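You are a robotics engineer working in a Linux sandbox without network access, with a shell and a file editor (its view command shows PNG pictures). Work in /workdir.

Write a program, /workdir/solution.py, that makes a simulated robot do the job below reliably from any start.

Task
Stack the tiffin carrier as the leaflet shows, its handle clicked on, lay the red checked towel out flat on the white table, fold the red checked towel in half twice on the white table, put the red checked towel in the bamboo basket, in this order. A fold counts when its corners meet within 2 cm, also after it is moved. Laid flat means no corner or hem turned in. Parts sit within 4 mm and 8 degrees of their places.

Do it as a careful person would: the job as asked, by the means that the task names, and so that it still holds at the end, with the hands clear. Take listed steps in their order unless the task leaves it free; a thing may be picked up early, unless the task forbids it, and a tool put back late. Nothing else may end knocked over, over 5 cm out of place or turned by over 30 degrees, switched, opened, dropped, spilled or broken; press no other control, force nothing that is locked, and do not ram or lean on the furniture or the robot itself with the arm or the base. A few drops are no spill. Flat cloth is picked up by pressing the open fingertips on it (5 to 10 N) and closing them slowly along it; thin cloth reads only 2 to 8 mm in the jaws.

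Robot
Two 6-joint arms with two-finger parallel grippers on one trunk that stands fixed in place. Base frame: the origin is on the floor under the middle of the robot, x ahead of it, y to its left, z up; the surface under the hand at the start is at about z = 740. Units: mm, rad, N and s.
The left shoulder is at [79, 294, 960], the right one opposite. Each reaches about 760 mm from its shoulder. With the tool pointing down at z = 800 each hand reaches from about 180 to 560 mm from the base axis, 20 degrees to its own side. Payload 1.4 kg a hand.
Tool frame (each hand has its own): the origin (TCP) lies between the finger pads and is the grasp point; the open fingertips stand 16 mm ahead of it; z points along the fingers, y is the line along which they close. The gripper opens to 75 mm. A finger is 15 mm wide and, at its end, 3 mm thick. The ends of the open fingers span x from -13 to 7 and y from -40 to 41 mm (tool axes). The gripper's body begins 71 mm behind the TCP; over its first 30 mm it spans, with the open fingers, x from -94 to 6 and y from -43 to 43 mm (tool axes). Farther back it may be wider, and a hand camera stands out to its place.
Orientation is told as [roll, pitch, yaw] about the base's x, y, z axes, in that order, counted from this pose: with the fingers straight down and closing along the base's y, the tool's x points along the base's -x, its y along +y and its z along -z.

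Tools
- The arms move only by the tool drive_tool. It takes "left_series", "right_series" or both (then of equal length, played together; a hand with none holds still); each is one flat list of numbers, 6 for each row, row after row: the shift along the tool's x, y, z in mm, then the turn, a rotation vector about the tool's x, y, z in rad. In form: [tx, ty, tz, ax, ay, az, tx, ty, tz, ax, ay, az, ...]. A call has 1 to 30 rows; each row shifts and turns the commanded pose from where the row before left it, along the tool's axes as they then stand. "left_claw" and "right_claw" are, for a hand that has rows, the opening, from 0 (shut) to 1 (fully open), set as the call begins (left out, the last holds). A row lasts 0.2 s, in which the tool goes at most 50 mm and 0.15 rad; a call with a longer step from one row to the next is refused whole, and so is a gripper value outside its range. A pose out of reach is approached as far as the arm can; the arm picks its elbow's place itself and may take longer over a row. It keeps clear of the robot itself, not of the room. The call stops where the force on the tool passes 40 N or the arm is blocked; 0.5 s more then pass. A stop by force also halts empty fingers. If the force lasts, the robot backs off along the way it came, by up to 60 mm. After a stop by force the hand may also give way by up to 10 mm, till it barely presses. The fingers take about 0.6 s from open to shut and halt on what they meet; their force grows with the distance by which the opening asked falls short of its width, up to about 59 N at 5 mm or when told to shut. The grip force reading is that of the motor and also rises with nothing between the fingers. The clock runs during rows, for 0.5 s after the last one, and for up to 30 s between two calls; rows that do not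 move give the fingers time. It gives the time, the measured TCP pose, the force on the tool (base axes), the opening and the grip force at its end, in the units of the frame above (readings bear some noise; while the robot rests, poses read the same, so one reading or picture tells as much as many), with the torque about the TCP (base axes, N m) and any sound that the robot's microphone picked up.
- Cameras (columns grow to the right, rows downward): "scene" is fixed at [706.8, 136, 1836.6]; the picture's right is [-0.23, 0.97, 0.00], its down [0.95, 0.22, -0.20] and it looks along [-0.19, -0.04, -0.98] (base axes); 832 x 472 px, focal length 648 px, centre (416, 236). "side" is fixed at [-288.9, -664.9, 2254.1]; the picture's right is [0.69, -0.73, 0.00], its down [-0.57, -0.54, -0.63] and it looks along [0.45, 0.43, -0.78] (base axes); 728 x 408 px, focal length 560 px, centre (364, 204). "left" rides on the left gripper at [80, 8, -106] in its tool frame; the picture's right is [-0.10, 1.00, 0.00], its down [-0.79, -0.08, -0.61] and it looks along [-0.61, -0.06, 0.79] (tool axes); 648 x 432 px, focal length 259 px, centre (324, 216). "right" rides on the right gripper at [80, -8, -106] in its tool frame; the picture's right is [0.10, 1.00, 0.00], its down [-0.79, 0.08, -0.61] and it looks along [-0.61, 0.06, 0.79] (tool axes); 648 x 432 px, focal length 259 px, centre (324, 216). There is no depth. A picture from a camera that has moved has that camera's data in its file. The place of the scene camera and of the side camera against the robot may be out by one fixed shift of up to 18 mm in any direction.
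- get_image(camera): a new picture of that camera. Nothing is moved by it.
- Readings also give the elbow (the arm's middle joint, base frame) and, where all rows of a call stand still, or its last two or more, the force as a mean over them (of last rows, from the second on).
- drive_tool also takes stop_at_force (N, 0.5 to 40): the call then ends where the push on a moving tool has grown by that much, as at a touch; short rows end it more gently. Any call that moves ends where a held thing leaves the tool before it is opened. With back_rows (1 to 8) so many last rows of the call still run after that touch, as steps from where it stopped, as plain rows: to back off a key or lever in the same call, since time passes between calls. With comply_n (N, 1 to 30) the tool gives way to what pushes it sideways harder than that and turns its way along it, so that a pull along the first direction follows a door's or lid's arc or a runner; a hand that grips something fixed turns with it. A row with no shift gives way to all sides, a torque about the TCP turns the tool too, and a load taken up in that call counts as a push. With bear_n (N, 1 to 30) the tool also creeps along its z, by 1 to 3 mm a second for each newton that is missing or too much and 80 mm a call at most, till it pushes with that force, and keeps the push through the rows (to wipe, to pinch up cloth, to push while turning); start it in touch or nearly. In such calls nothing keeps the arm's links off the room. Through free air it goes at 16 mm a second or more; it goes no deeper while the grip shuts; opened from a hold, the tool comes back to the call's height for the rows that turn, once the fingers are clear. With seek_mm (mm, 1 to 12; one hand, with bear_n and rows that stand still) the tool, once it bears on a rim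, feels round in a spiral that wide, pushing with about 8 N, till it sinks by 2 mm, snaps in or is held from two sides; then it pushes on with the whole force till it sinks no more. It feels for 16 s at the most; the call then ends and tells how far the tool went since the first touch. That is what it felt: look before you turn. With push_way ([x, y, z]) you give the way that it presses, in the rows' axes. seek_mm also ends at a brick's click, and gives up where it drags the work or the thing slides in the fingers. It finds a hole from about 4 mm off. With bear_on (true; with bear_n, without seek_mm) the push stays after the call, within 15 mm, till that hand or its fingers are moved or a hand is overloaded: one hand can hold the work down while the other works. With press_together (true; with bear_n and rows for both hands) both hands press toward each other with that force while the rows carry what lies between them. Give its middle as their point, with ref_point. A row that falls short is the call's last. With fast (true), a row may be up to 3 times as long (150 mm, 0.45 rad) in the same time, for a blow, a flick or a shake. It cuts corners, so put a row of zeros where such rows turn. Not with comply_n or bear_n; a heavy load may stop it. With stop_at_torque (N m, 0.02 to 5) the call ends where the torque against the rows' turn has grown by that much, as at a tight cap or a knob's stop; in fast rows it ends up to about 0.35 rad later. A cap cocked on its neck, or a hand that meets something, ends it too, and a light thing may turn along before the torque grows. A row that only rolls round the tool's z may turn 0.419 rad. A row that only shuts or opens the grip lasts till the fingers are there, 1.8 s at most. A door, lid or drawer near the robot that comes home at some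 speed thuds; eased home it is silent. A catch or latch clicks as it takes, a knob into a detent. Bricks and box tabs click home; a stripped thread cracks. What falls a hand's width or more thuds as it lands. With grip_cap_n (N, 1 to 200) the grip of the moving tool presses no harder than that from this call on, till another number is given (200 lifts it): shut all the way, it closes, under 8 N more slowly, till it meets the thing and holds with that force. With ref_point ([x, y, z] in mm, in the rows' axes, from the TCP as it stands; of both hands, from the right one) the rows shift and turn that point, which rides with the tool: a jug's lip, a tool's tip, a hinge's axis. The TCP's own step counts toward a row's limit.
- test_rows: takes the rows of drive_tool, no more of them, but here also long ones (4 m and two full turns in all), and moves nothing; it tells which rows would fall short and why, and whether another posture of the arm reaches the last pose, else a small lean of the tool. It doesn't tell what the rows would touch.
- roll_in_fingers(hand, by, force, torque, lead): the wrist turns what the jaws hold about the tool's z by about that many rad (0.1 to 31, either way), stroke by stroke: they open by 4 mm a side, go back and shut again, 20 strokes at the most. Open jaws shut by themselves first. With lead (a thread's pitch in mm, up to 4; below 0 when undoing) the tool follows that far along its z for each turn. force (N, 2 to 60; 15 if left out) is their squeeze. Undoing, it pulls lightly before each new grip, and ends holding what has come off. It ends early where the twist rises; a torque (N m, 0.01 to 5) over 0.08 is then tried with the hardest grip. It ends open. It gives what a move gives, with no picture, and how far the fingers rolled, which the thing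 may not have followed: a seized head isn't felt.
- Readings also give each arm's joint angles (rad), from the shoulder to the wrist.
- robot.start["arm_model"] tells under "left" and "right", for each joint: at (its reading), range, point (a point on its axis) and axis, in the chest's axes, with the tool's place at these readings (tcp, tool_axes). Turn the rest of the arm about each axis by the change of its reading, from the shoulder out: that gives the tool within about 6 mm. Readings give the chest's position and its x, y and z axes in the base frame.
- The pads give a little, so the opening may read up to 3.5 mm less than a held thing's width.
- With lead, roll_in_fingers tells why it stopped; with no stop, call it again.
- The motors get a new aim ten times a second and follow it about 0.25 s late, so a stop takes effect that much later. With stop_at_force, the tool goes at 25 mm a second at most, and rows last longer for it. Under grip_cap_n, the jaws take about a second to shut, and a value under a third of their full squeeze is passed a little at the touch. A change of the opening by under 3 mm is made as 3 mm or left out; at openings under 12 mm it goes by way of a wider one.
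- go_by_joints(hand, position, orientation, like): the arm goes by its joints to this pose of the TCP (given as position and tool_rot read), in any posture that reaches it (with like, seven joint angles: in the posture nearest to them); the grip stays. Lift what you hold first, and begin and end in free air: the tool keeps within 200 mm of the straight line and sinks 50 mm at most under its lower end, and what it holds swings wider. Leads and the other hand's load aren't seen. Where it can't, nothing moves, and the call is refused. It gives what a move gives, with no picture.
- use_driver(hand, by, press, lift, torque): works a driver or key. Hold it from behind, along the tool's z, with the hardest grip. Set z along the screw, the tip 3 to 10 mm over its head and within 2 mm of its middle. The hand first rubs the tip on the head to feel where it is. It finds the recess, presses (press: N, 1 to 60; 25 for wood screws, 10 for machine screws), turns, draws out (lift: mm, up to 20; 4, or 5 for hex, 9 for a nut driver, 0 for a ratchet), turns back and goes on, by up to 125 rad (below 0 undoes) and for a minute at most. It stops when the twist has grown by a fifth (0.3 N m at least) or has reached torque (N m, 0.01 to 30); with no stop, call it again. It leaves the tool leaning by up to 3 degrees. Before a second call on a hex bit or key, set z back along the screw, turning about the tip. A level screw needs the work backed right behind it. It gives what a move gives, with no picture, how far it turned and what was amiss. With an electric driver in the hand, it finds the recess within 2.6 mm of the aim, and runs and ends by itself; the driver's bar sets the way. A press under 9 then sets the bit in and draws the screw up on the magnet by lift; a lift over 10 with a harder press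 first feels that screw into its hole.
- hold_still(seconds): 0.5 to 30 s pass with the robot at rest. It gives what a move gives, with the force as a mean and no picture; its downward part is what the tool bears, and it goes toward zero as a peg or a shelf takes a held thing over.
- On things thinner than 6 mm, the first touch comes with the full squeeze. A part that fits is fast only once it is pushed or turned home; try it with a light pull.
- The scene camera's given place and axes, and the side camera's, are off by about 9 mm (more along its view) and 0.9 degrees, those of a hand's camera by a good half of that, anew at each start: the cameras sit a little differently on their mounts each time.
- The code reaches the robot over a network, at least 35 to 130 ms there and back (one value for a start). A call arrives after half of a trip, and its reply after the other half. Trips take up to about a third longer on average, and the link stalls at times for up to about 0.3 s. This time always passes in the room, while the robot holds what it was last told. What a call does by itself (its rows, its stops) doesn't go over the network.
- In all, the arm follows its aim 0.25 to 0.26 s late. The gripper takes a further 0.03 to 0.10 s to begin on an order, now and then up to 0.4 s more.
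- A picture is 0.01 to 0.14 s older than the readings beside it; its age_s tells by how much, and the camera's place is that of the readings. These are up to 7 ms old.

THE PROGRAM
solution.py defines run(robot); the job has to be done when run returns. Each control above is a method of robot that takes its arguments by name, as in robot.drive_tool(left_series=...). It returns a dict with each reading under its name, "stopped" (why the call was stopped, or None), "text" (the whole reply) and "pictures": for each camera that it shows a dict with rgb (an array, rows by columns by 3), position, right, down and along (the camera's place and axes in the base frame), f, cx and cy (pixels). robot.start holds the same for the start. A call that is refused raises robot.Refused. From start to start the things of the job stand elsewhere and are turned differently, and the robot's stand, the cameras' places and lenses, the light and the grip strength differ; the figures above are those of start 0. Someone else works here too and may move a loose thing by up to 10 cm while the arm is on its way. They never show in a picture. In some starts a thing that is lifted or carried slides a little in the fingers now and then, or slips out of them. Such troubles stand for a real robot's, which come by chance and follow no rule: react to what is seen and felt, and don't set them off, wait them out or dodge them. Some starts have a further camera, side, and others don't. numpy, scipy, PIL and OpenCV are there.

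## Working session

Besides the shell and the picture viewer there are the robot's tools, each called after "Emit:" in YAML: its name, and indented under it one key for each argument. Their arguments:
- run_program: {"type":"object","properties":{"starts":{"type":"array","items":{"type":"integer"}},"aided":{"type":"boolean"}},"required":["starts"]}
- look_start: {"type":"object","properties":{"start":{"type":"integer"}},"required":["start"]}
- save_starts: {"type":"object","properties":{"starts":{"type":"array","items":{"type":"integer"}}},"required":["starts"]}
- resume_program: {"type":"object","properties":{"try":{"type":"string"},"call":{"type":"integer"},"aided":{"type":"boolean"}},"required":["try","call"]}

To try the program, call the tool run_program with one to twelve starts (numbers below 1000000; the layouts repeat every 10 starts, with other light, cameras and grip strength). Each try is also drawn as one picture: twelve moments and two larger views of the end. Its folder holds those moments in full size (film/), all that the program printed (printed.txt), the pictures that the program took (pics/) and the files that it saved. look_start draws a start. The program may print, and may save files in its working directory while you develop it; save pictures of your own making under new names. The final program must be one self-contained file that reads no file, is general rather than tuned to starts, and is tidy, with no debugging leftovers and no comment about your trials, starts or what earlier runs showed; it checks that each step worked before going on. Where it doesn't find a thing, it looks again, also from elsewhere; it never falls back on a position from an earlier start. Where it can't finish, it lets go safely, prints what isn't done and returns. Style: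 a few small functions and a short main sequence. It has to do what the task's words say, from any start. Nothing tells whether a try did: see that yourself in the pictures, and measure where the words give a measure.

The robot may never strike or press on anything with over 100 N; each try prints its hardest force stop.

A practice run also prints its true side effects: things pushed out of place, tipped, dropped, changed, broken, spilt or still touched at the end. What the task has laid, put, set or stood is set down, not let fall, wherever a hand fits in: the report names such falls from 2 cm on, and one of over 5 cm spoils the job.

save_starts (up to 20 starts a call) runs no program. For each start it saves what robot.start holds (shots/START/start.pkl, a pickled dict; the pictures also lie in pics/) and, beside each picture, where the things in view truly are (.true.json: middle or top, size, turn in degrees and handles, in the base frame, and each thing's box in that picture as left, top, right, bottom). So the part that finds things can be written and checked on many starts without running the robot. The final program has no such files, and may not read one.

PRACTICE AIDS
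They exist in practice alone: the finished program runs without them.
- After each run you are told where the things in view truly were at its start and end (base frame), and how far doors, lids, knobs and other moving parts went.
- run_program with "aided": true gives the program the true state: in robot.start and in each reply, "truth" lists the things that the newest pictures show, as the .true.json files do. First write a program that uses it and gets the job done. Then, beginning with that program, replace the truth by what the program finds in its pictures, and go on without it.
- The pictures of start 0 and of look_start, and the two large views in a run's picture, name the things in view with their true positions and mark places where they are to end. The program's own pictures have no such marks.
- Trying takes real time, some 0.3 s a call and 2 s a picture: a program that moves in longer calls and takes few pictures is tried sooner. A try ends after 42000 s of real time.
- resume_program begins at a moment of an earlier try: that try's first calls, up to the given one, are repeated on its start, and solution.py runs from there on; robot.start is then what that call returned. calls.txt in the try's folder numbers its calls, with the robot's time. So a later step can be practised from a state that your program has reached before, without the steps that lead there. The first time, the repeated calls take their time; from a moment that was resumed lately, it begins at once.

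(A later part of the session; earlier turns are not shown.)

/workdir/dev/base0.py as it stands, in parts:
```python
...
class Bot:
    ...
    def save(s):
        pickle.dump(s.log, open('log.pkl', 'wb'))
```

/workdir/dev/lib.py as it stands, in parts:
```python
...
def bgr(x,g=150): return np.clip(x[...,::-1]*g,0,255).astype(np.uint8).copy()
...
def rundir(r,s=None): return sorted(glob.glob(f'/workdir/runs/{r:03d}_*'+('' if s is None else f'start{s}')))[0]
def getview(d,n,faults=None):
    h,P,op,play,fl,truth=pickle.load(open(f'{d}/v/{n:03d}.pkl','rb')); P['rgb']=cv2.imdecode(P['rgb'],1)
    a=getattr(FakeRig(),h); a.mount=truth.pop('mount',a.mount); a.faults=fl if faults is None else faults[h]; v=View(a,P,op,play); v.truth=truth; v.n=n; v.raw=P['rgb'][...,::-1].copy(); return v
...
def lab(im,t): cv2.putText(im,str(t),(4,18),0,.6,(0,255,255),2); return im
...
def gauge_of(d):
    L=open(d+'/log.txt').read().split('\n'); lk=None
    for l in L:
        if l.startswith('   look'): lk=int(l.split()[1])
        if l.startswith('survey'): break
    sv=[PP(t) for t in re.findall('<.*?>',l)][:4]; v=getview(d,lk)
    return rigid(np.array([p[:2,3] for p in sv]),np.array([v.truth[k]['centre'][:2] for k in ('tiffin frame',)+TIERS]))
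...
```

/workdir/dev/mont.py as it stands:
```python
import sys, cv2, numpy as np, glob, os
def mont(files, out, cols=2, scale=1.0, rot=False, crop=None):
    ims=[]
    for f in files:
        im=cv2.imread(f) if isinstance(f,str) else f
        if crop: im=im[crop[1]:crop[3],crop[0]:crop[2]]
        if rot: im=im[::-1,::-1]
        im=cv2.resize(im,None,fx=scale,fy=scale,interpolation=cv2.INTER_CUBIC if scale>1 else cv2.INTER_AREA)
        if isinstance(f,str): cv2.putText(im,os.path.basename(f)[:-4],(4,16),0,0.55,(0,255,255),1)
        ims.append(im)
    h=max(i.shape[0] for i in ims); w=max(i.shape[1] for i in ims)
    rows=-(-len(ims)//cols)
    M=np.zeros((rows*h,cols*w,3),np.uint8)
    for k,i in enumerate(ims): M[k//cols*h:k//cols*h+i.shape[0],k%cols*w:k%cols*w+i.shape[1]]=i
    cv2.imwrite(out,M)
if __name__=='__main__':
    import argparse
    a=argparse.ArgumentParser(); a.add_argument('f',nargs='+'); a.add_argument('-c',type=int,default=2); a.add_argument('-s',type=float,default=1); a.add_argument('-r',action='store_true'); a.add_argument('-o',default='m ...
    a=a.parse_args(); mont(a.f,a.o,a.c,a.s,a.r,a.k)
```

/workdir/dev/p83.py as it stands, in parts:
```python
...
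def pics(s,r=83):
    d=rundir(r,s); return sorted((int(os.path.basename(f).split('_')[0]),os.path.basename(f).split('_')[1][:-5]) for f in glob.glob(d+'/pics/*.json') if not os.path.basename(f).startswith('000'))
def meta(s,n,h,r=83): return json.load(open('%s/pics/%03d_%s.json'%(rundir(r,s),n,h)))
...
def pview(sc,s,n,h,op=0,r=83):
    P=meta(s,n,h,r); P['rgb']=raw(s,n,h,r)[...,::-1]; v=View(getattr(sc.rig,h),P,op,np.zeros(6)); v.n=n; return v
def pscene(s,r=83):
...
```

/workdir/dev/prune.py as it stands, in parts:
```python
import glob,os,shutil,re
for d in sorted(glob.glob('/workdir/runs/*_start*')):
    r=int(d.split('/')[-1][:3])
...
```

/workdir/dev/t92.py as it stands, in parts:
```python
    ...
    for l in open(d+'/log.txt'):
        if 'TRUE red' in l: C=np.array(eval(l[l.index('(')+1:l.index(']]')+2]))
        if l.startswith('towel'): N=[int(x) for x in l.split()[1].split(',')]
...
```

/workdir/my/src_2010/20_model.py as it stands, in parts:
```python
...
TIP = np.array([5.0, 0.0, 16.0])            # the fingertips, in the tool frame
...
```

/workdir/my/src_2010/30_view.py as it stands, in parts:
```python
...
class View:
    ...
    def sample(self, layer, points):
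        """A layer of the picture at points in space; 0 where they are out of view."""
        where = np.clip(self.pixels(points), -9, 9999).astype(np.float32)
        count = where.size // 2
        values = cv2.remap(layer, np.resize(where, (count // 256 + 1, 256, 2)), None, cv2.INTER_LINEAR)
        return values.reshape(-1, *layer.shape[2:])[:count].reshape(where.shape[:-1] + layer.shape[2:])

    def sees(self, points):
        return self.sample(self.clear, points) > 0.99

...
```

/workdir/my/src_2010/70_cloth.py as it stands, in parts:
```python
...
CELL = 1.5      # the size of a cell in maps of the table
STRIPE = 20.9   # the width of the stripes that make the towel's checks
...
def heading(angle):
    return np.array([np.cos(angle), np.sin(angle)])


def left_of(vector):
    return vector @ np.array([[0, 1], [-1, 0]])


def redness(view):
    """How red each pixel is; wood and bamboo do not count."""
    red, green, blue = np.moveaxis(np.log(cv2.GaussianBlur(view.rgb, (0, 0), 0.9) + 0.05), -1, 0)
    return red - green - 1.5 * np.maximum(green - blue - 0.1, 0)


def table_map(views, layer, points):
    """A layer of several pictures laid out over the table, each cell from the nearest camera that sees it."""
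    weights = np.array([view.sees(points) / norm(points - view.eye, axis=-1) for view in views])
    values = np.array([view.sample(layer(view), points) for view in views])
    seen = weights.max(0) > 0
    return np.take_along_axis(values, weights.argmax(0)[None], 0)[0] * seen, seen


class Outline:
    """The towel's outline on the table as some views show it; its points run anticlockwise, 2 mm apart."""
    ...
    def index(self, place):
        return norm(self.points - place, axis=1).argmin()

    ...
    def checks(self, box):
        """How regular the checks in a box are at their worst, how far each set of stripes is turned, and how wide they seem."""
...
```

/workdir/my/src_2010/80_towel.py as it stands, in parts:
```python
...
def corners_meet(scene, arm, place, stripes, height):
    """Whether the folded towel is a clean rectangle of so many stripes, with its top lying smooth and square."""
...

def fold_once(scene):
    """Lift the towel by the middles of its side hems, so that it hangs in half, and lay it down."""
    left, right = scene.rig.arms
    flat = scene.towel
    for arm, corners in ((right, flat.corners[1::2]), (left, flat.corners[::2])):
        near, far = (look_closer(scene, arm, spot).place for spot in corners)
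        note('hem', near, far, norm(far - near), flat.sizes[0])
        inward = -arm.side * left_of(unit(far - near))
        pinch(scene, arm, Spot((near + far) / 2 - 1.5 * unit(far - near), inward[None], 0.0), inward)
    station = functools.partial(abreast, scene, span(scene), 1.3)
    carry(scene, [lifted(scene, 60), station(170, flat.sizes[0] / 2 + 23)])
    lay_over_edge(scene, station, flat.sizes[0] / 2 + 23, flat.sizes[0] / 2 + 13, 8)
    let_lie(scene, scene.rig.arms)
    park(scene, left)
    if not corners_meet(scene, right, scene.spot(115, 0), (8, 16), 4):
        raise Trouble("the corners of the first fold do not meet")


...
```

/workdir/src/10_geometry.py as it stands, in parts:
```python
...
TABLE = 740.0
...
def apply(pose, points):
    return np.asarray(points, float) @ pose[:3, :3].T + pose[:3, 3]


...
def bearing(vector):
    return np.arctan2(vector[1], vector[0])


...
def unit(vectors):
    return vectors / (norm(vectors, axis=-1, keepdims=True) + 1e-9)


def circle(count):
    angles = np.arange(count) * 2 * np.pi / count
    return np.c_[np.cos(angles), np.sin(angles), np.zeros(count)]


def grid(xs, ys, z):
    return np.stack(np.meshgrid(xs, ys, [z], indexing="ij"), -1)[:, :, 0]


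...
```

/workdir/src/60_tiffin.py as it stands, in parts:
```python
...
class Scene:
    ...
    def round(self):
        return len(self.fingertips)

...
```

View /workdir/runs/083_start170/film.png

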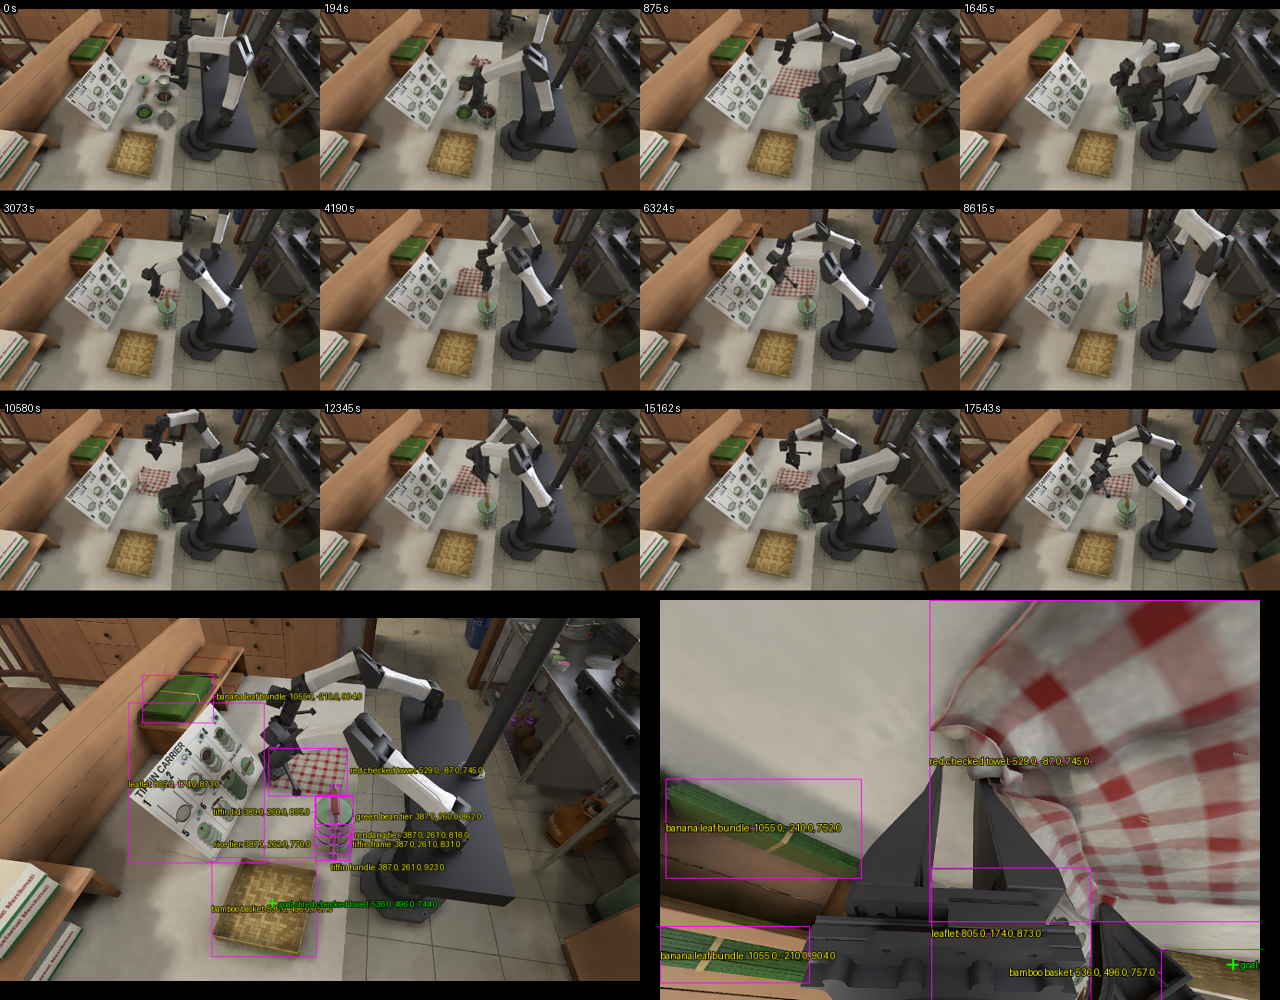

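```bash
cd /workdir/dev; cat >> p83.py <<'EOF'
def groups(s,r=83):
    C=[l.split() for l in open(rundir(r,s)+'/calls.txt') if l[0].isdigit()]; G=[(int(c[0]),float(c[1])) for c in C if c[3]=='get_image']; out=[]; P=pics(s,r)
    for (n,h),(c,t) in zip(P,G):
        p=np.array(meta(s,n,h,r)['position'])
        if out and out[-1]['h']==h and c-out[-1]['c1']==2: out[-1]['N'].append(n); out[-1]['c1']=c; out[-1]['P'].append(p)
        else: out.append(dict(h=h,N=[n],c0=c,c1=c,t=t,P=[p],gap=c-out[-1]['c1'] if out else 0))
    return out
def tmap(V,o,h,c,rx,ry,k=2):
    cells=grid(np.arange(-rx,rx,CELL/k),np.arange(-ry,ry,CELL/k),TABLE+h)+np.r_[c,0]
    im=bgr(np.dstack([table_map(V,lambda v:v.rgb[...,j],cells)[0] for j in range(3)]),170)
    if o:
      for p in (o.points-c+[rx,ry])/CELL*k: cv2.circle(im,(int(p[1]),int(p[0])),0,(0,255,0),-1)
    return im[::-1,::-1].copy()
EOF
cat > q1.py <<'EOF'
from p83 import *
for g in groups(164)[-32:]: print(g['h'][0],g['t'],'gap',g['gap'],len(g['N']),g['P'][0].round().astype(int))
s=170; sc=pscene(s); G=[g for g in groups(s) if g['h']=='right' and len(g['N'])>=4 and g['t']>3500 and g['P'][0][2]>1040]; ims=[]
for g in G[::max(1,len(G)//30)][:30]:
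    V=[pview(sc,s,n,g['h']) for n in g['N'][:5]]; ims.append(lab(tmap(V,None,2,np.array([490,-90]),220,220,.9),'%d'%g['t']))
mont(ims,'/workdir/my/a.png',6,1)
EOF
time python3 q1.py
```

```text
l 267.7 gap 3 1 [391  97 833]
l 274.8 gap 7 2 [390  98 832]
l 294.0 gap 10 3 [425 143 977]
l 302.1 gap 3 1 [382 126 936]
l 309.4 gap 7 2 [383 125 936]
l 316.7 gap 3 1 [ 364  216 1069]
l 320.3 gap 4 1 [ 366  217 1038]
l 335.7 gap 9 3 [ 306  226 1097]
r 344.8 gap 3 4 [ 342 -139 1062]
l 376.8 gap 12 2 [ 308   81 1053]
r 413.2 gap 20 2 [ 299 -139 1067]
r 453.8 gap 22 5 [ 341 -139 1058]
l 473.2 gap 9 1 [417 176 967]
r 515.5 gap 22 5 [ 338 -140 1061]
l 539.8 gap 8 1 [341 128 983]
r 575.8 gap 16 4 [ 337 -139 1060]
l 586.8 gap 4 1 [414 149 964]
r 593.8 gap 4 1 [ 422 -205  968]
r 619.1 gap 13 5 [ 339 -140 1060]
l 632.5 gap 4 1 [297 109 984]
l 644.2 gap 10 2 [298 111 986]
l 661.3 gap 12 1 [463 155 928]
r 668.6 gap 4 1 [ 283 -190  977]
r 680.9 gap 10 2 [ 287 -189  979]
r 701.6 gap 17 4 [ 464 -211  942]
l 720.4 gap 9 3 [296 112 986]
r 756.7 gap 17 3 [ 296  -96 1063]
r 787.5 gap 20 1 [263 -40 848]
l 810.9 gap 10 3 [ 283  110 1069]
l 825.9 gap 11 8 [ 281  113 1071]
l 883.6 gap 15 1 [ 175  526 1066]
l 896.0 gap 6 3 [ 339  465 1057]
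real	0m7.014s
user	0m5.439s
sys	0m0.170s
```

View /workdir/my/a.png

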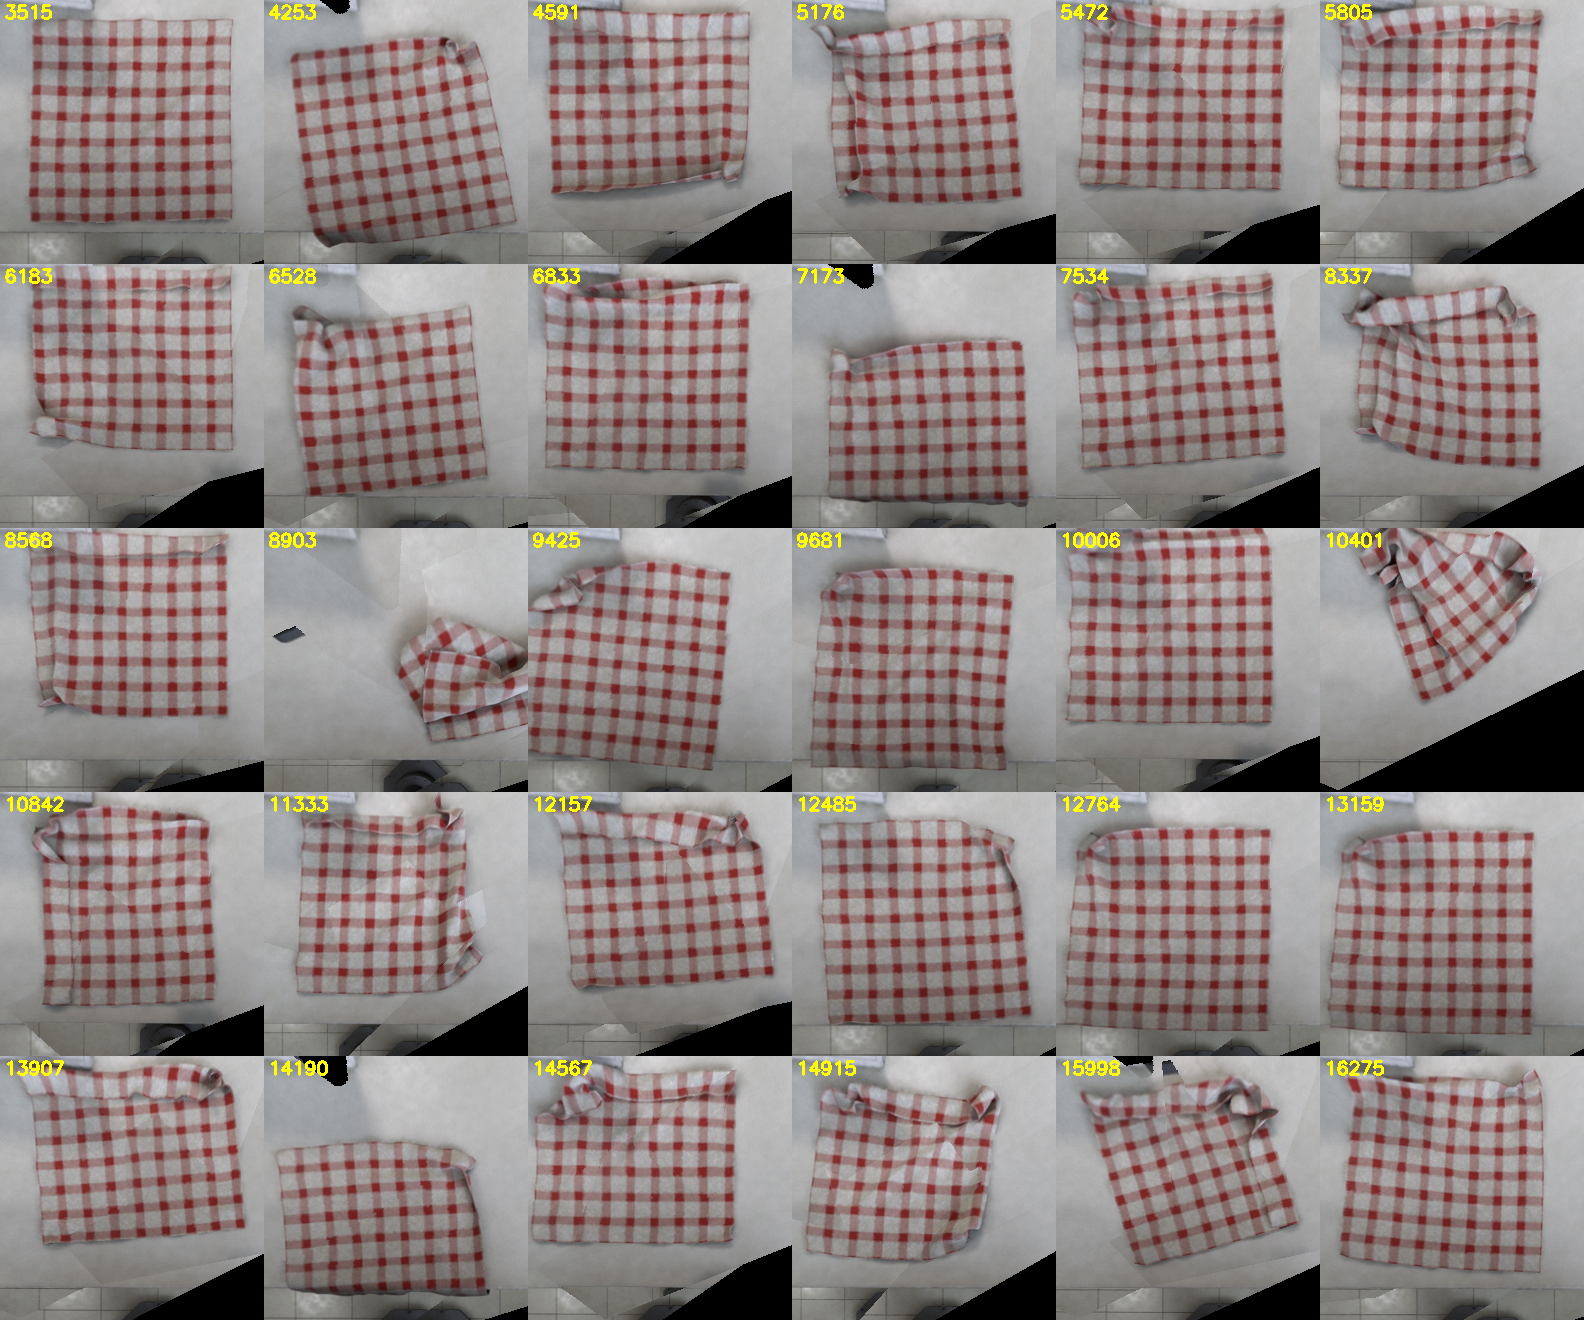

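```bash
cd /workdir/dev; cat > q2.py <<'EOF'
from p83 import *
import lib
lib.keep_state=lambda s:0
def checks_of(s,r=83):
    G=groups(s,r); out=[]
    for i,g in enumerate(G):
        if i<3: continue
        a,b=G[i-1],G[i-2]
        if g['h']=='right' and g['P'][0][2]>1020 and a['h']=='left' and 14<=g['gap']<=24 and any(x['h']=='left' and len(x['N'])>=3 and x['P'][-1][2]<1010 and x['t']>400 for x in (a,b)[:1+(b['h']=='left')]): out.append((4,g))
        if g['h']=='left' and a['h']=='left' and b['h']=='right' and b['P'][0][2]<880 and b['t']>500 and g['P'][0][2]>1020: out.append((8,g))
        if g['h']=='left' and a['h']=='left' and g['P'][0][1]>330 and a['P'][0][1]>330 and g['gap']<=8 and len(a['N'])==1 and a['gap']>=12 and out and out[-1][0]==8 and g['t']-out[-1][1]['t']<200: out.append((12,g))
    return out
def outline_of(sc,s,h,g,r=83):
    V=[]
    for n in g['N'][:6]:
        V.append(pview(sc,s,n,g['h'],0,r)); o=Outline(V,sc.edge,h)
        if not o.cut_off.any(): break
    return V,o
if __name__=='__main__':
  H=eval(sys.argv[1]); ims=[]; r=int(sys.argv[3]) if len(sys.argv)>3 else 83
  for s in sorted(int(d.split('start')[1]) for d in glob.glob('/workdir/runs/%03d_*'%r)):
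    sc=pscene(s,r)
    for h,g in checks_of(s,r):
        if h not in H: continue
        V,o=outline_of(sc,s,h,g,r); lib.see_towel=lambda *a,**k:o; st=(8,16) if h==4 else (8,8); ok=corners_meet(sc,None,None,st,h); b=sc.towel
        f=o.checks(b) if b.sizes.min()>120 else None
        t='%d@%d %d %s'%(s,g['t'],h,'ok' if ok else 'NO'); print(t,'%d,%d'%tuple(b.sizes),'s%.0f'%b.stray,*(('c%.0f'%(100*f[0]),'a%d,%d'%tuple(np.round(100*f[1])),'e%.1f,%.1f'%tuple((b.sizes/f[2][1]-st)*STRIPE)) if f else ()))
        if h>4 or not ok: ims.append(lab(tmap(V,o,h,b.middle,115,205 if h==4 else 110,1.55),t))
  mont(ims,'/workdir/my/%s.png'%sys.argv[2],4 if 4 in H else 7,1)
EOF
(python3 q2.py 4, b > /tmp/b & python3 q2.py 8,12 a > /tmp/a; wait; cat /tmp/a; cat /tmp/b)
```

```text
160@1346 8 ok 166,164 s20 c81 a1,-1 e1.5,-0.5
160@1413 12 ok 165,162 s5 c81 a3,1 e2.8,-0.8
161@1648 8 ok 166,163 s20 c80 a-1,0 e4.4,1.1
161@1715 12 ok 169,163 s6 c80 a0,2 e4.2,-1.3
162@810 8 NO 167,159 s18 c-6 a-5,5 e-6.3,-14.3
162@3229 8 NO 169,163 s7 c77 a5,3 e3.7,-2.9
162@3744 8 ok 162,165 s15 c81 a1,-1 e-4.6,-2.1
162@3813 12 ok 167,163 s4 c81 a2,2 e2.2,-2.0
163@2833 8 ok 162,163 s7 c81 a3,1 e-2.3,-1.2
163@2900 12 ok 165,163 s4 c81 a3,0 e2.9,0.8
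164@825 8 ok 163,161 s18 c80 a0,1 e-0.9,-2.8
164@896 12 ok 164,162 s18 c81 a2,3 e2.8,0.4
165@1083 8 NO 168,115 s9
165@2311 8 NO 167,140 s13 c79 a3,-1 e-4.1,-30.4
165@3719 8 NO 179,165 s10 c25 a-7,-1 e12.5,-2.0
165@4279 8 NO 165,129 s17 c65 a4,1 e-0.3,-36.9
165@4835 8 NO 167,154 s20 c77 a5,5 e3.6,-9.7
165@5556 8 NO 161,153 s11 c81 a-7,-6 e-7.4,-15.7
165@6993 8 ok 164,159 s16 c81 a4,1 e5.2,-0.8
165@7070 12 ok 166,165 s9 c77 a1,3 e4.9,3.3
165@7749 8 NO 163,158 s35 c-16 a-13,-5 e4.6,-0.2
165@8919 8 NO 165,170 s20 c79 a3,3 e0.8,5.6
166@784 8 NO 164,167 s13 c74 a6,4 e2.7,5.4
166@1241 8 ok 167,161 s5 c79 a-1,-2 e3.9,-2.4
166@1299 12 NO 167,158 s7 c80 a-3,-2 e8.9,-0.5
166@1872 8 ok 161,163 s17 c81 a0,1 e-3.2,-1.2
166@1945 12 ok 163,161 s5 c80 a3,3 e1.3,-0.1
167@1432 8 ok 168,165 s5 c77 a0,1 e2.8,-1.1
167@1499 12 ok 169,165 s3 c79 a0,2 e5.6,1.5
168@842 8 ok 165,159 s19 c82 a2,1 e2.7,-3.2
168@914 12 ok 169,162 s18 c82 a4,4 e7.3,0.1
169@1678 8 NO 167,160 s7 c-24 a-3,8 e9.5,2.0
169@3221 8 ok 172,164 s4 c79 a2,2 e4.9,-2.6
169@3296 12 ok 167,163 s8 c79 a1,3 e4.0,-0.3
170@1673 8 NO 162,159 s12 c2 a-10,5 e4.3,0.2
170@2399 8 ok 167,164 s6 c79 a1,3 e3.9,0.3
170@2463 12 ok 169,166 s4 c77 a0,3 e6.0,2.0
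170@3047 8 ok 168,166 s6 c78 a0,1 e2.6,-0.1
170@3121 12 NO 172,165 s4 c77 a0,3 e8.3,1.5
160@1279 4 ok 166,331 s20 c77 a-1,0 e1.2,0.8
161@1581 4 ok 165,331 s17 c78 a-1,0 e0.8,1.3
162@738 4 ok 162,326 s18 c78 a1,0 e-0.6,0.0
162@1321 4 ok 167,333 s21 c70 a-1,0 e-0.1,-0.9
162@3165 4 ok 166,329 s18 c77 a1,0 e1.9,-1.0
162@3679 4 ok 163,330 s21 c77 a0,0 e-1.2,0.1
163@1796 4 NO 163,336 s16 c48 a1,-6 e-1.4,6.5
163@2117 4 NO 164,339 s8 c72 a-6,-5 e-5.1,1.3
163@2439 4 NO 171,337 s13 c77 a-2,-4 e5.3,5.1
163@2759 4 ok 163,337 s13 c70 a0,-1 e-4.6,1.1
164@756 4 ok 160,334 s14 c80 a1,1 e-6.1,2.1
165@1013 4 ok 167,330 s21 c81 a0,0 e3.3,1.9
165@1520 4 ok 161,332 s13 c79 a2,0 e-4.1,2.3
165@2239 4 ok 165,333 s10 c78 a-1,-1 e1.2,5.2
165@2761 4 NO 164,335 s10 c34 a2,-2 e1.2,9.2
165@3141 4 NO 165,333 s12 c74 a2,-1 e3.8,9.6
165@3649 4 ok 171,335 s12 c78 a-2,-3 e6.7,5.7
165@4208 4 ok 164,331 s8 c73 a0,2 e1.7,5.8
165@4761 4 ok 165,332 s7 c80 a0,0 e0.5,2.4
165@5485 4 ok 169,330 s18 c75 a-2,-1 e6.6,4.2
165@6003 4 ok 161,331 s12 c78 a2,0 e-2.4,3.3
165@6922 4 ok 171,331 s10 c75 a-2,1 e7.2,3.3
165@7680 4 ok 166,328 s16 c79 a0,1 e2.9,-0.0
165@8846 4 ok 161,330 s9 c78 a2,-1 e-1.3,4.2
166@717 4 ok 163,329 s19 c80 a1,0 e-1.4,-0.7
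166@1171 4 ok 162,328 s18 c79 a0,0 e-1.8,-0.1
166@1805 4 ok 163,330 s19 c81 a0,0 e-1.6,0.4
167@1360 4 ok 165,330 s20 c73 a1,-1 e1.7,2.9
168@773 4 ok 161,333 s12 c81 a2,-1 e-3.6,3.5
169@1607 4 ok 166,332 s5 c79 a1,-2 e2.7,4.7
169@2224 4 ok 169,328 s16 c80 a4,0 e5.3,0.9
169@2676 4 ok 167,329 s16 c81 a1,2 e3.3,1.8
169@3152 4 ok 167,329 s20 c78 a1,-1 e3.8,1.1
170@956 4 ok 164,332 s18 c79 a0,1 e-0.2,2.7
170@1604 4 ok 166,331 s21 c80 a0,1 e1.9,1.3
170@2331 4 ok 167,329 s12 c78 a0,-1 e2.4,-0.9
170@2522 4 NO 132,194 s28 c-14 a10,-1 e-27.8,-129.8
170@2973 4 ok 167,331 s6 c81 a1,-2 e2.4,1.5
170@3809 4 ok 165,331 s18 c80 a0,0 e0.4,1.3
173@1036 4 ok 167,341 s15 c70 a-3,-1 e-2.1,2.6
173@2494 4 ok 172,340 s17 c71 a-2,-1 e3.5,2.4
173@3343 4 ok 166,339 s15 c74 a2,0 e-1.4,3.3
173@3965 4 NO 169,339 s11 c72 a-3,-4 e0.8,2.7
173@4963 4 NO 169,340 s18 c73 a-1,-4 e1.5,3.7
173@5506 4 NO 171,344 s18 c74 a-2,-5 e4.3,9.8
173@6025 4 NO 171,342 s18 c76 a-2,-4 e3.6,6.2
```

View /workdir/my/a.png

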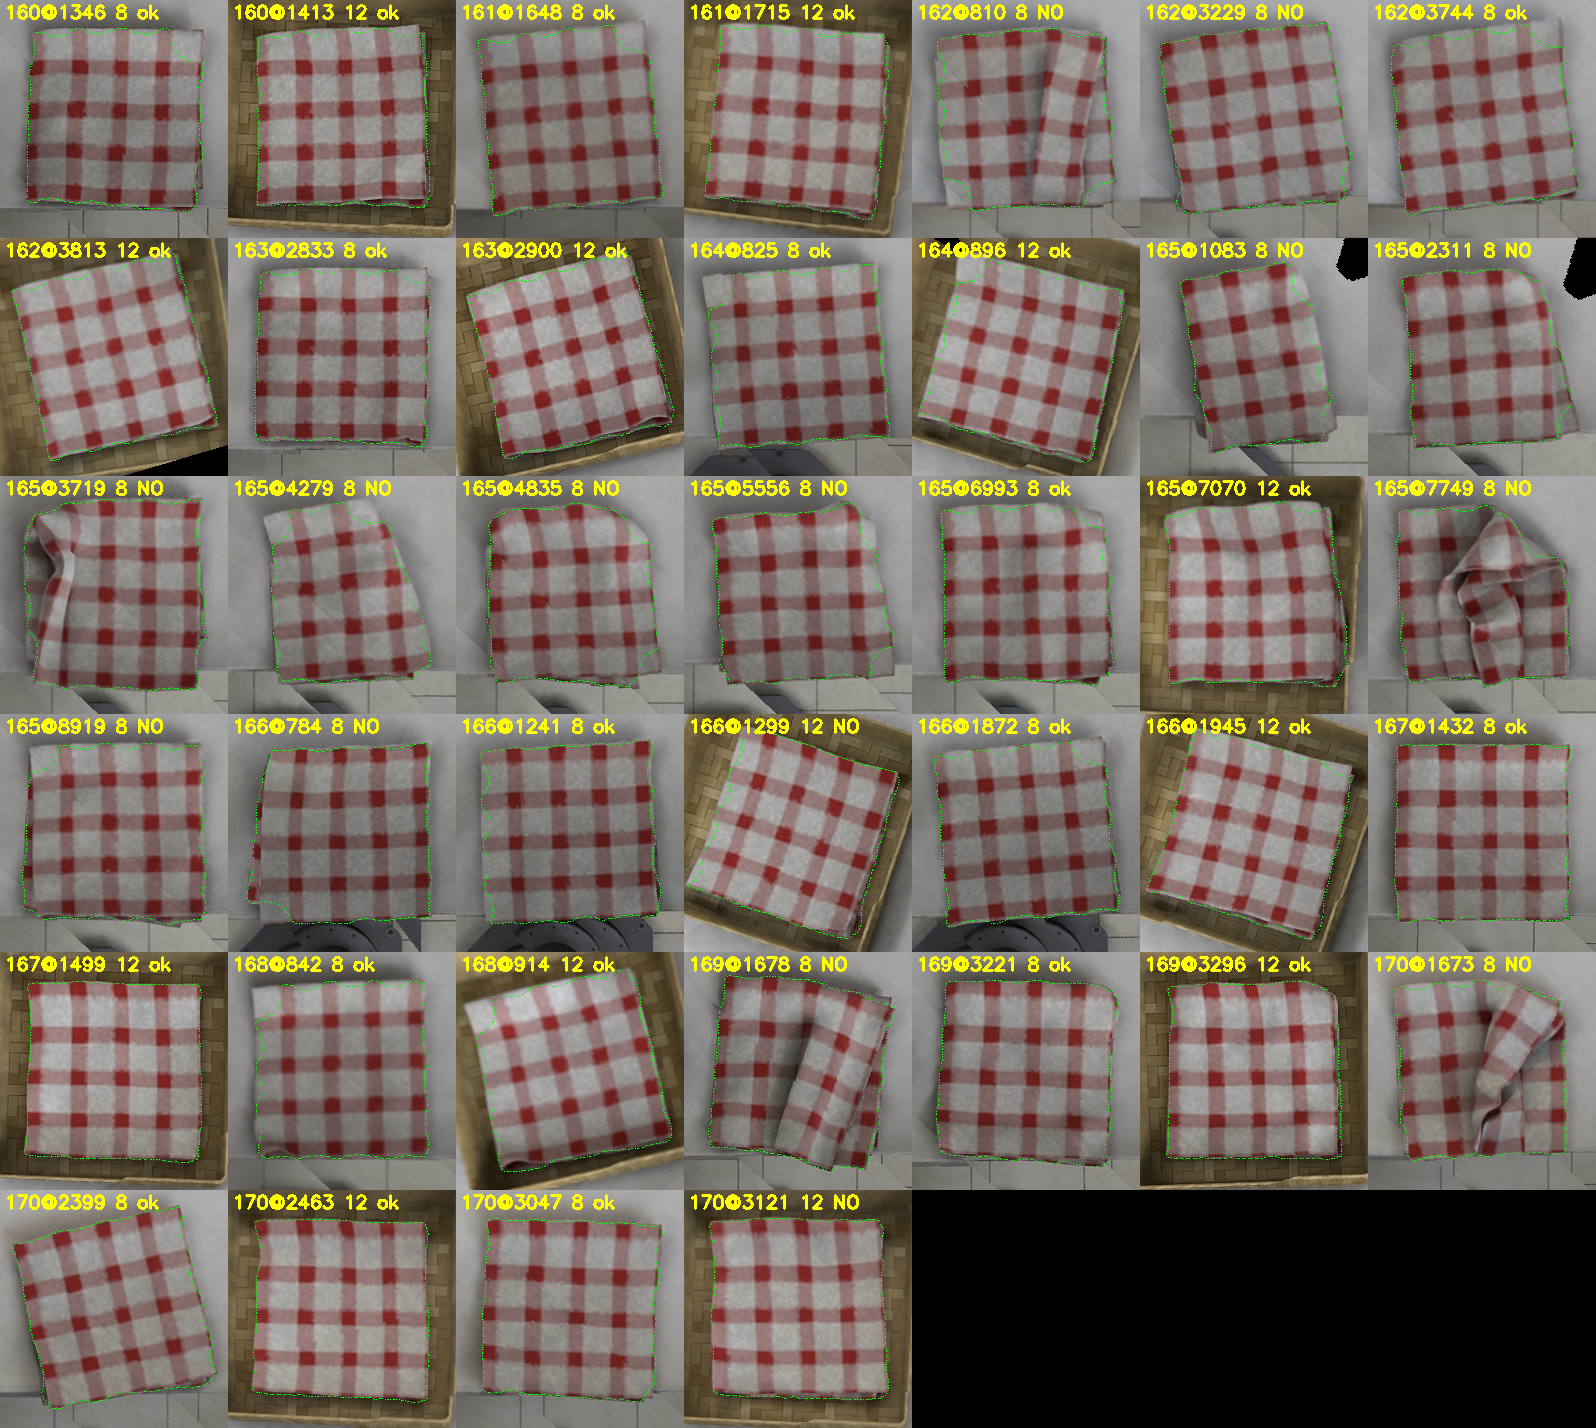

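View /workdir/my/b.png

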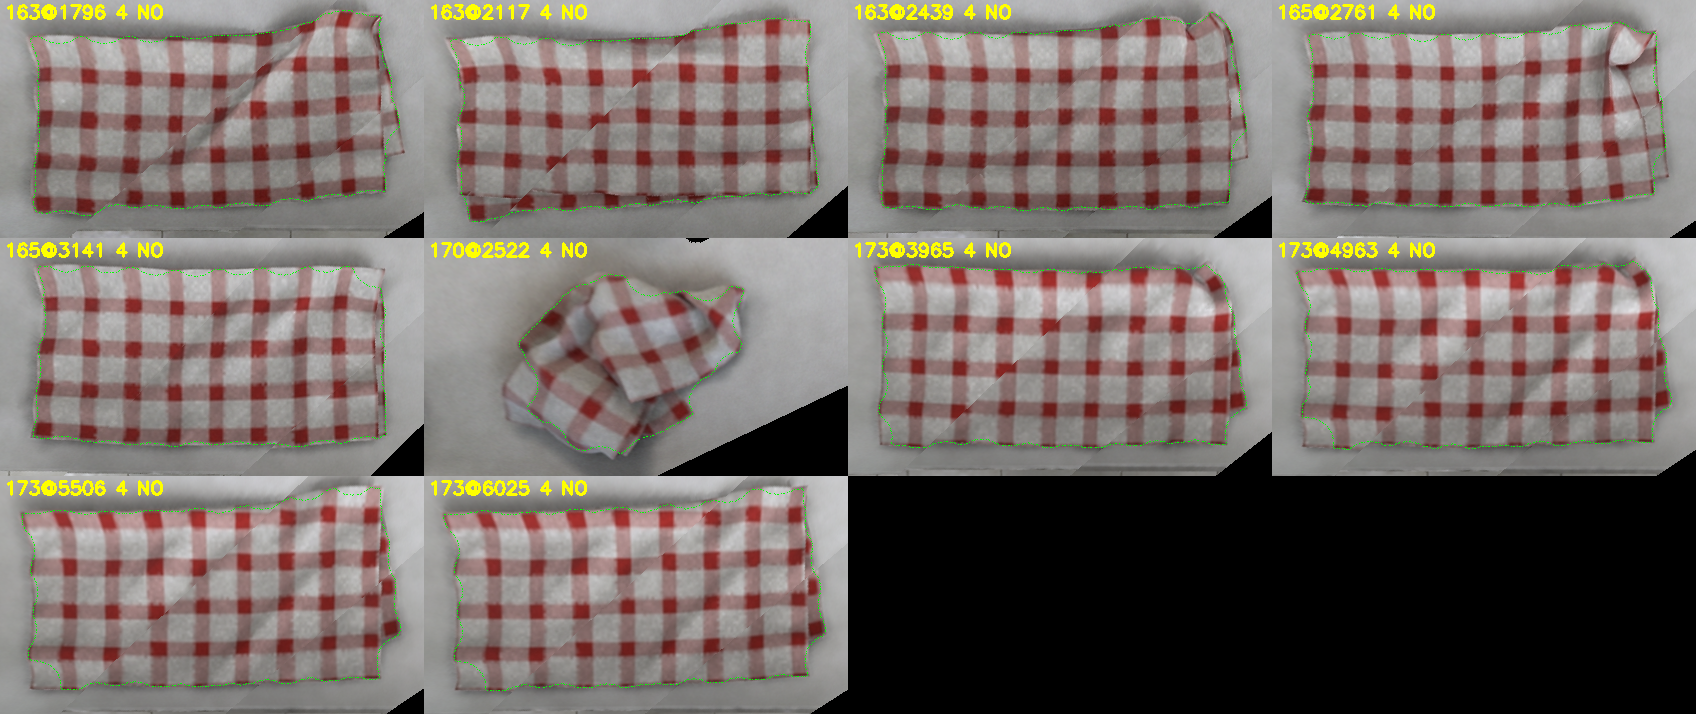

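```bash
cd /workdir/dev; cat > q3.py <<'EOF'
# ridge hold views in 083: where are the stripes / crease relative to the fingertips
from q2 import *
ims=[]
for s in (160,161,162,163,164,165,166,167,168,169,170):
    sc=pscene(s); G=groups(s)
    for h,g in checks_of(s):
        if h!=8: continue
        b=G[[x['c0'] for x in G].index(g['c0'])-2]; v=pview(sc,s,b['N'][0],'right',3.5); tip=apply(v.tool,TIP)
        o=Outline([v],sc.edge,4); yaw=bearing(-v.tool[:2,0]); ax=np.array([heading(yaw),left_of(heading(yaw))]); ah,si=ax@(o.points[~o.cut_off]-tip[:2]).T
        cr=[np.percentile(ah[(ah>30)&(abs(si*k-85)<35)],75) for k in (1,-1)]
        print(s,int(g['t']),'crease %.0f %.0f'%tuple(cr),'tipz %.1f'%(tip[2]-TABLE))
        ims.append(lab(raw(s,b['N'][0],'right')[90:380,150:500].copy(),'%d@%d'%(s,g['t'])))
mont(ims,'/workdir/my/a.png',6,.75)
EOF
cat > q4.py <<'EOF'
# fold 1: stripe phase at the pressed pose vs true outcome
from lib import *
def phase(v,place,along,inward):
    t=np.arange(-42,42.1,1.5); P=place+t[:,None,None]*along+np.arange(-8,40,2.)[:,None]*inward; P=np.dstack([P,np.full(P.shape[:2],TABLE+1.)])
    w=v.sees(P); red=v.sample(redness(v),P); T=np.broadcast_to(t[:,None],w.shape)[w]*np.pi/STRIPE
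    c=np.linalg.lstsq(np.c_[np.cos(T),np.sin(T),np.ones(len(T))],red[w],rcond=None)[0]; return np.arctan2(c[1],c[0])*STRIPE/np.pi
rows=[]
for d in sorted(glob.glob('/workdir/runs/*_start*')):
    r=int(d.split('/')[-1][:3]); s=d.split('start')[1]
    if not 70<r<83 or not glob.glob(d+'/v/*'): continue
    on=False; N=[]
    for l in open(d+'/log.txt'):
        if 'TRUE red' in l: C=np.array(eval(l[l.index('(')+1:l.index(']]')+2]))
        if l.startswith('   look'): N.append(int(l.split()[1]))
        if l.startswith('STEP'): on='fold_once' in l; out={}; C0=C.copy() if on else None
        if not on: continue
        if l.startswith('hem'): near,far=(np.array(eval(x)) for x in l.split()[1:3])
        if l.startswith('close'): cl=int(l.split()[1])
        if l.startswith('gather'):
            v=getview(d,N[-2]); al=unit(far-near); inw=-v.arm.side*left_of(al); tip=apply(v.tool,TIP)[:2]
            out[v.arm.name]=(phase(getview(d,cl),(near+far)/2+15*inw,al,inw),phase(v,tip,al,inw),(tip-(near+far)/2)@al)
        if l.startswith('FOLD'):
            o=np.argsort(C0[:,1]); E=[]
            for pair in (o[:2],o[2:]): n_,f_=sorted(pair,key=lambda i:C0[i,0]); E.append((C[f_]-C[n_])[:2])
            print('%d:%s'%(r,s),'R %5.1f %5.1f %4.1f'%out['right'],E[0],' L %5.1f %5.1f %4.1f'%out['left'],E[1]); rows.append((int(s),*out['right'],*E[0],*out['left'],*E[1]))
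np.save('/workdir/my/ph.npy',rows)
EOF
(python3 q3.py > /tmp/b & python3 q4.py > /tmp/a; wait; cat /tmp/b; cat /tmp/a)
```

```text
160 1346 crease 106 92 tipz 18.1
161 1648 crease 99 92 tipz 15.8
162 810 crease 86 115 tipz 17.3
162 3229 crease 110 98 tipz 18.6
162 3744 crease 101 107 tipz 18.5
163 2833 crease 106 110 tipz 17.5
164 825 crease 117 92 tipz 17.1
165 1083 crease 101 75 tipz 13.2
165 2311 crease 94 81 tipz 17.6
165 3719 crease 91 117 tipz 16.6
165 4279 crease 71 77 tipz 16.9
165 4835 crease 97 90 tipz 16.8
165 5556 crease 95 90 tipz 19.1
165 6993 crease 86 81 tipz 19.1
165 7749 crease 87 87 tipz 15.8
165 8919 crease 93 87 tipz 18.2
166 784 crease 97 135 tipz 18.0
166 1241 crease 98 112 tipz 19.2
166 1872 crease 104 96 tipz 19.6
167 1432 crease 98 110 tipz 18.0
168 842 crease 118 93 tipz 19.0
169 1678 crease 103 108 tipz 18.0
169 3221 crease 125 100 tipz 18.4
170 1673 crease 98 98 tipz 18.3
170 2399 crease 124 107 tipz 17.7
170 3047 crease 121 101 tipz 20.1
71:100 R  -5.2  -2.0 -3.6 [-1 -2]  L  -6.6  -6.3 -1.5 [7 1]
71:100 R   7.8  11.7 -3.3 [ 0 -2]  L   8.9  12.2 -4.0 [11  3]
71:101 R  -6.3  -3.2 -2.8 [ 2 -4]  L  -7.8  -4.3 -3.5 [ 2 -2]
71:101 R  -6.2  -1.0 -4.1 [-3 -2]  L  -8.2  -7.9 -2.0 [8 1]
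71:101 R  -5.9  -4.4 -0.9 [ 1 -2]  L -10.2  -9.3 -1.7 [9 4]
71:101 R  -7.4  -2.1 -3.9 [ 0 -6]  L  -6.8  -9.3  1.2 [6 4]
71:102 R  -7.5  -5.3 -1.4 [0 1]  L  -4.8  -1.7 -4.2 [4 0]
71:102 R  -4.2  -0.9 -3.5 [2 2]  L  -9.5 -11.5 -0.4 [1 5]
71:102 R  -8.2  -4.3 -2.8 [ 0 -7]  L  -8.3  -7.7 -2.4 [ 2 -2]
71:102 R  -6.6  -3.5 -2.1 [4 5]  L  -7.5  -9.8  1.5 [4 8]
71:102 R  -8.2  -7.3 -0.6 [ 7 -1]  L -10.0 -12.7  1.0 [5 5]
71:103 R   4.6   2.3 -1.0 [ 4 -3]  L   8.4  12.8 -4.6 [ 1 -1]
71:104 R   6.7   8.6 -3.1 [ 0 -3]  L   7.2  11.7 -3.6 [6 1]
71:104 R  -5.0  -6.5 -3.0 [ 2 -5]  L  -4.5  -1.5 -2.9 [-6 -2]
71:104 R  -5.9  -5.0 -2.5 [ 1 -3]  L  -8.0  -5.6 -3.0 [ 4 -2]
71:104 R   7.5  10.0 -2.8 [ 0 -3]  L   6.5  10.4 -2.6 [7 1]
71:105 R   2.1  -7.2 -4.3 [ 2 -1]  L  -9.6  -9.1  1.3 [2 1]
71:106 R  -6.0  -2.7 -5.3 [ 7 -2]  L  -6.3  -4.5 -3.6 [1 0]
71:106 R   6.6  11.3 -5.0 [ 1 -1]  L   7.6   7.6 -3.3 [4 0]
71:106 R  -6.2  -3.2 -4.4 [4 0]  L  -7.8 -10.0 -0.0 [0 0]
71:106 R   4.9   6.2 -1.8 [ 7 -3]  L   5.2   9.4 -5.1 [ 2 -2]
71:107 R  -4.6  -3.5 -3.0 [1 0]  L  -4.1  -2.7 -2.5 [14  4]
71:98 R  -8.1  -5.1 -3.2 [ 2 -3]  L  -3.5  -7.0 -2.4 [3 0]
71:98 R  -3.0  -3.3 -1.9 [ 5 12]  L  -3.8  -7.9 -3.4 [24 11]
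71:98 R  -7.3  -4.8 -2.9 [2 0]  L  -8.1 -10.1  0.1 [0 1]
71:98 R  -8.8  -8.0 -1.3 [ 0 -2]  L  -4.0  -5.9 -3.7 [ 6 -1]
71:99 R  -7.1  -5.4 -3.1 [2 1]  L  -5.9  -6.2 -2.2 [7 2]
71:99 R  -4.2  -1.9 -2.9 [2 7]  L  -9.1 -10.8  0.7 [6 6]
71:99 R  -5.9  -2.9 -3.7 [1 2]  L  -6.5  -7.0 -2.3 [2 7]
73:108 R  -7.0  -5.9 -0.6 [ 3 -2]  L  -9.3 -13.7  0.1 [ 2 -1]
73:109 R  -8.9  -9.7 -0.7 [-1 -5]  L  -4.1  -4.8 -2.7 [9 3]
73:111 R  -4.1  -0.9 -3.4 [0 5]  L  -8.1  -6.5 -1.8 [2 6]
73:111 R   6.1   9.5 -2.7 [ 1 -4]  L   5.7  11.0 -5.5 [8 3]
73:112 R  -7.1  -5.0 -2.1 [ 2 -1]  L  -8.2  -7.9 -3.0 [8 0]
73:114 R   5.7  10.5 -4.1 [0 0]  L   7.9  11.7 -4.1 [6 0]
73:114 R  -4.1  -2.5 -3.8 [4 1]  L -10.6 -11.4  1.8 [-2  4]
73:115 R   2.3  -5.2 -4.0 [3 2]  L -10.8 -10.7 -1.5 [1 2]
73:115 R  11.7   5.1 -2.8 [ 1 -3]  L   4.8  11.2 -5.9 [ 9 -1]
73:116 R   7.7   9.0 -2.0 [ 4 -2]  L   3.7   6.2 -2.9 [0 1]
73:116 R  -7.2  -5.7 -2.9 [ 2 -4]  L  -6.1  -4.2 -3.4 [6 0]
73:117 R  -6.6  -4.1 -3.1 [3 0]  L  -8.6  -5.1 -1.6 [4 2]
73:124 R   7.3   6.8 -3.8 [ 2 -1]  L   5.3  13.6 -6.8 [1 1]
73:124 R  -8.9  -6.9 -3.4 [-1  1]  L  -7.6  -5.7 -1.0 [6 4]
73:124 R  -8.6  -7.3 -0.8 [ 1 -5]  L  -7.1  -5.7 -2.7 [ 3 -1]
73:126 R  -8.6  -7.8 -2.3 [-1  0]  L  -7.7  -8.2 -1.3 [6 2]
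73:126 R -11.3  -8.1 -3.3 [-1 -4]  L  -8.9  -8.0 -2.9 [ 1 -1]
82:120 R  -5.1  -1.0 -3.0 [-5 10]  L  -9.2 -12.9  0.8 [ 9 10]
82:120 R   6.3  11.1 -4.0 [3 0]  L   7.2  11.6 -5.1 [2 0]
82:121 R   8.3  12.7 -3.0 [-1 -1]  L   8.6  13.6 -3.4 [10  2]
82:121 R   3.9   7.6 -1.8 [ 1 -3]  L   9.3  15.5 -6.3 [ 1 -3]
82:123 R   1.9  -0.2 -2.9 [3 3]  L   9.3  12.3 -3.9 [3 6]
82:123 R  -0.7  -2.7 -0.5 [ 27 -39]  L   7.7  11.0 -3.7 [ 4 -7]
82:123 R -13.3 -14.6 -1.8 [ 0 -2]  L  -5.8  -3.2 -4.1 [9 0]
82:125 R   3.4  -2.9 -3.9 [2 0]  L  -8.9  -9.0  1.9 [1 4]
82:125 R   0.2  -5.9 -4.5 [3 0]  L  -7.3  -8.1  1.0 [4 2]
82:130 R   4.6  10.0 -3.8 [  0 -19]  L   8.4  13.8 -3.6 [ -2 -14]
82:130 R   5.3   9.0 -2.2 [-2 -3]  L  10.2  12.7 -3.2 [12  3]
82:133 R -15.6  18.2  0.6 [ 35 -22]  L  -9.0  -6.6 -2.3 [  9 -16]
82:133 R -13.2 -13.3 -2.1 [-4 -7]  L  -5.7  -7.0  0.7 [5 0]
82:135 R  13.7   2.1 -2.1 [ 1 -3]  L   4.6  10.0 -6.6 [10  4]
82:144 R   3.6   8.2 -3.9 [ 3 -2]  L   5.1   7.6 -1.5 [-2  3]
82:146 R  -5.9  -4.0 -2.5 [ 6 -5]  L  -8.1 -10.5  0.2 [0 2]
82:146 R   5.8  11.5 -5.0 [ 4 -3]  L   5.2  10.6 -5.3 [2 3]
82:154 R  -7.5  -4.6 -2.2 [-1 -2]  L  -6.4  -3.8 -2.6 [ 2 -1]
82:156 R  -8.3  -3.3 -4.2 [ 6 -1]  L  -8.6 -10.1 -1.1 [0 1]
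```

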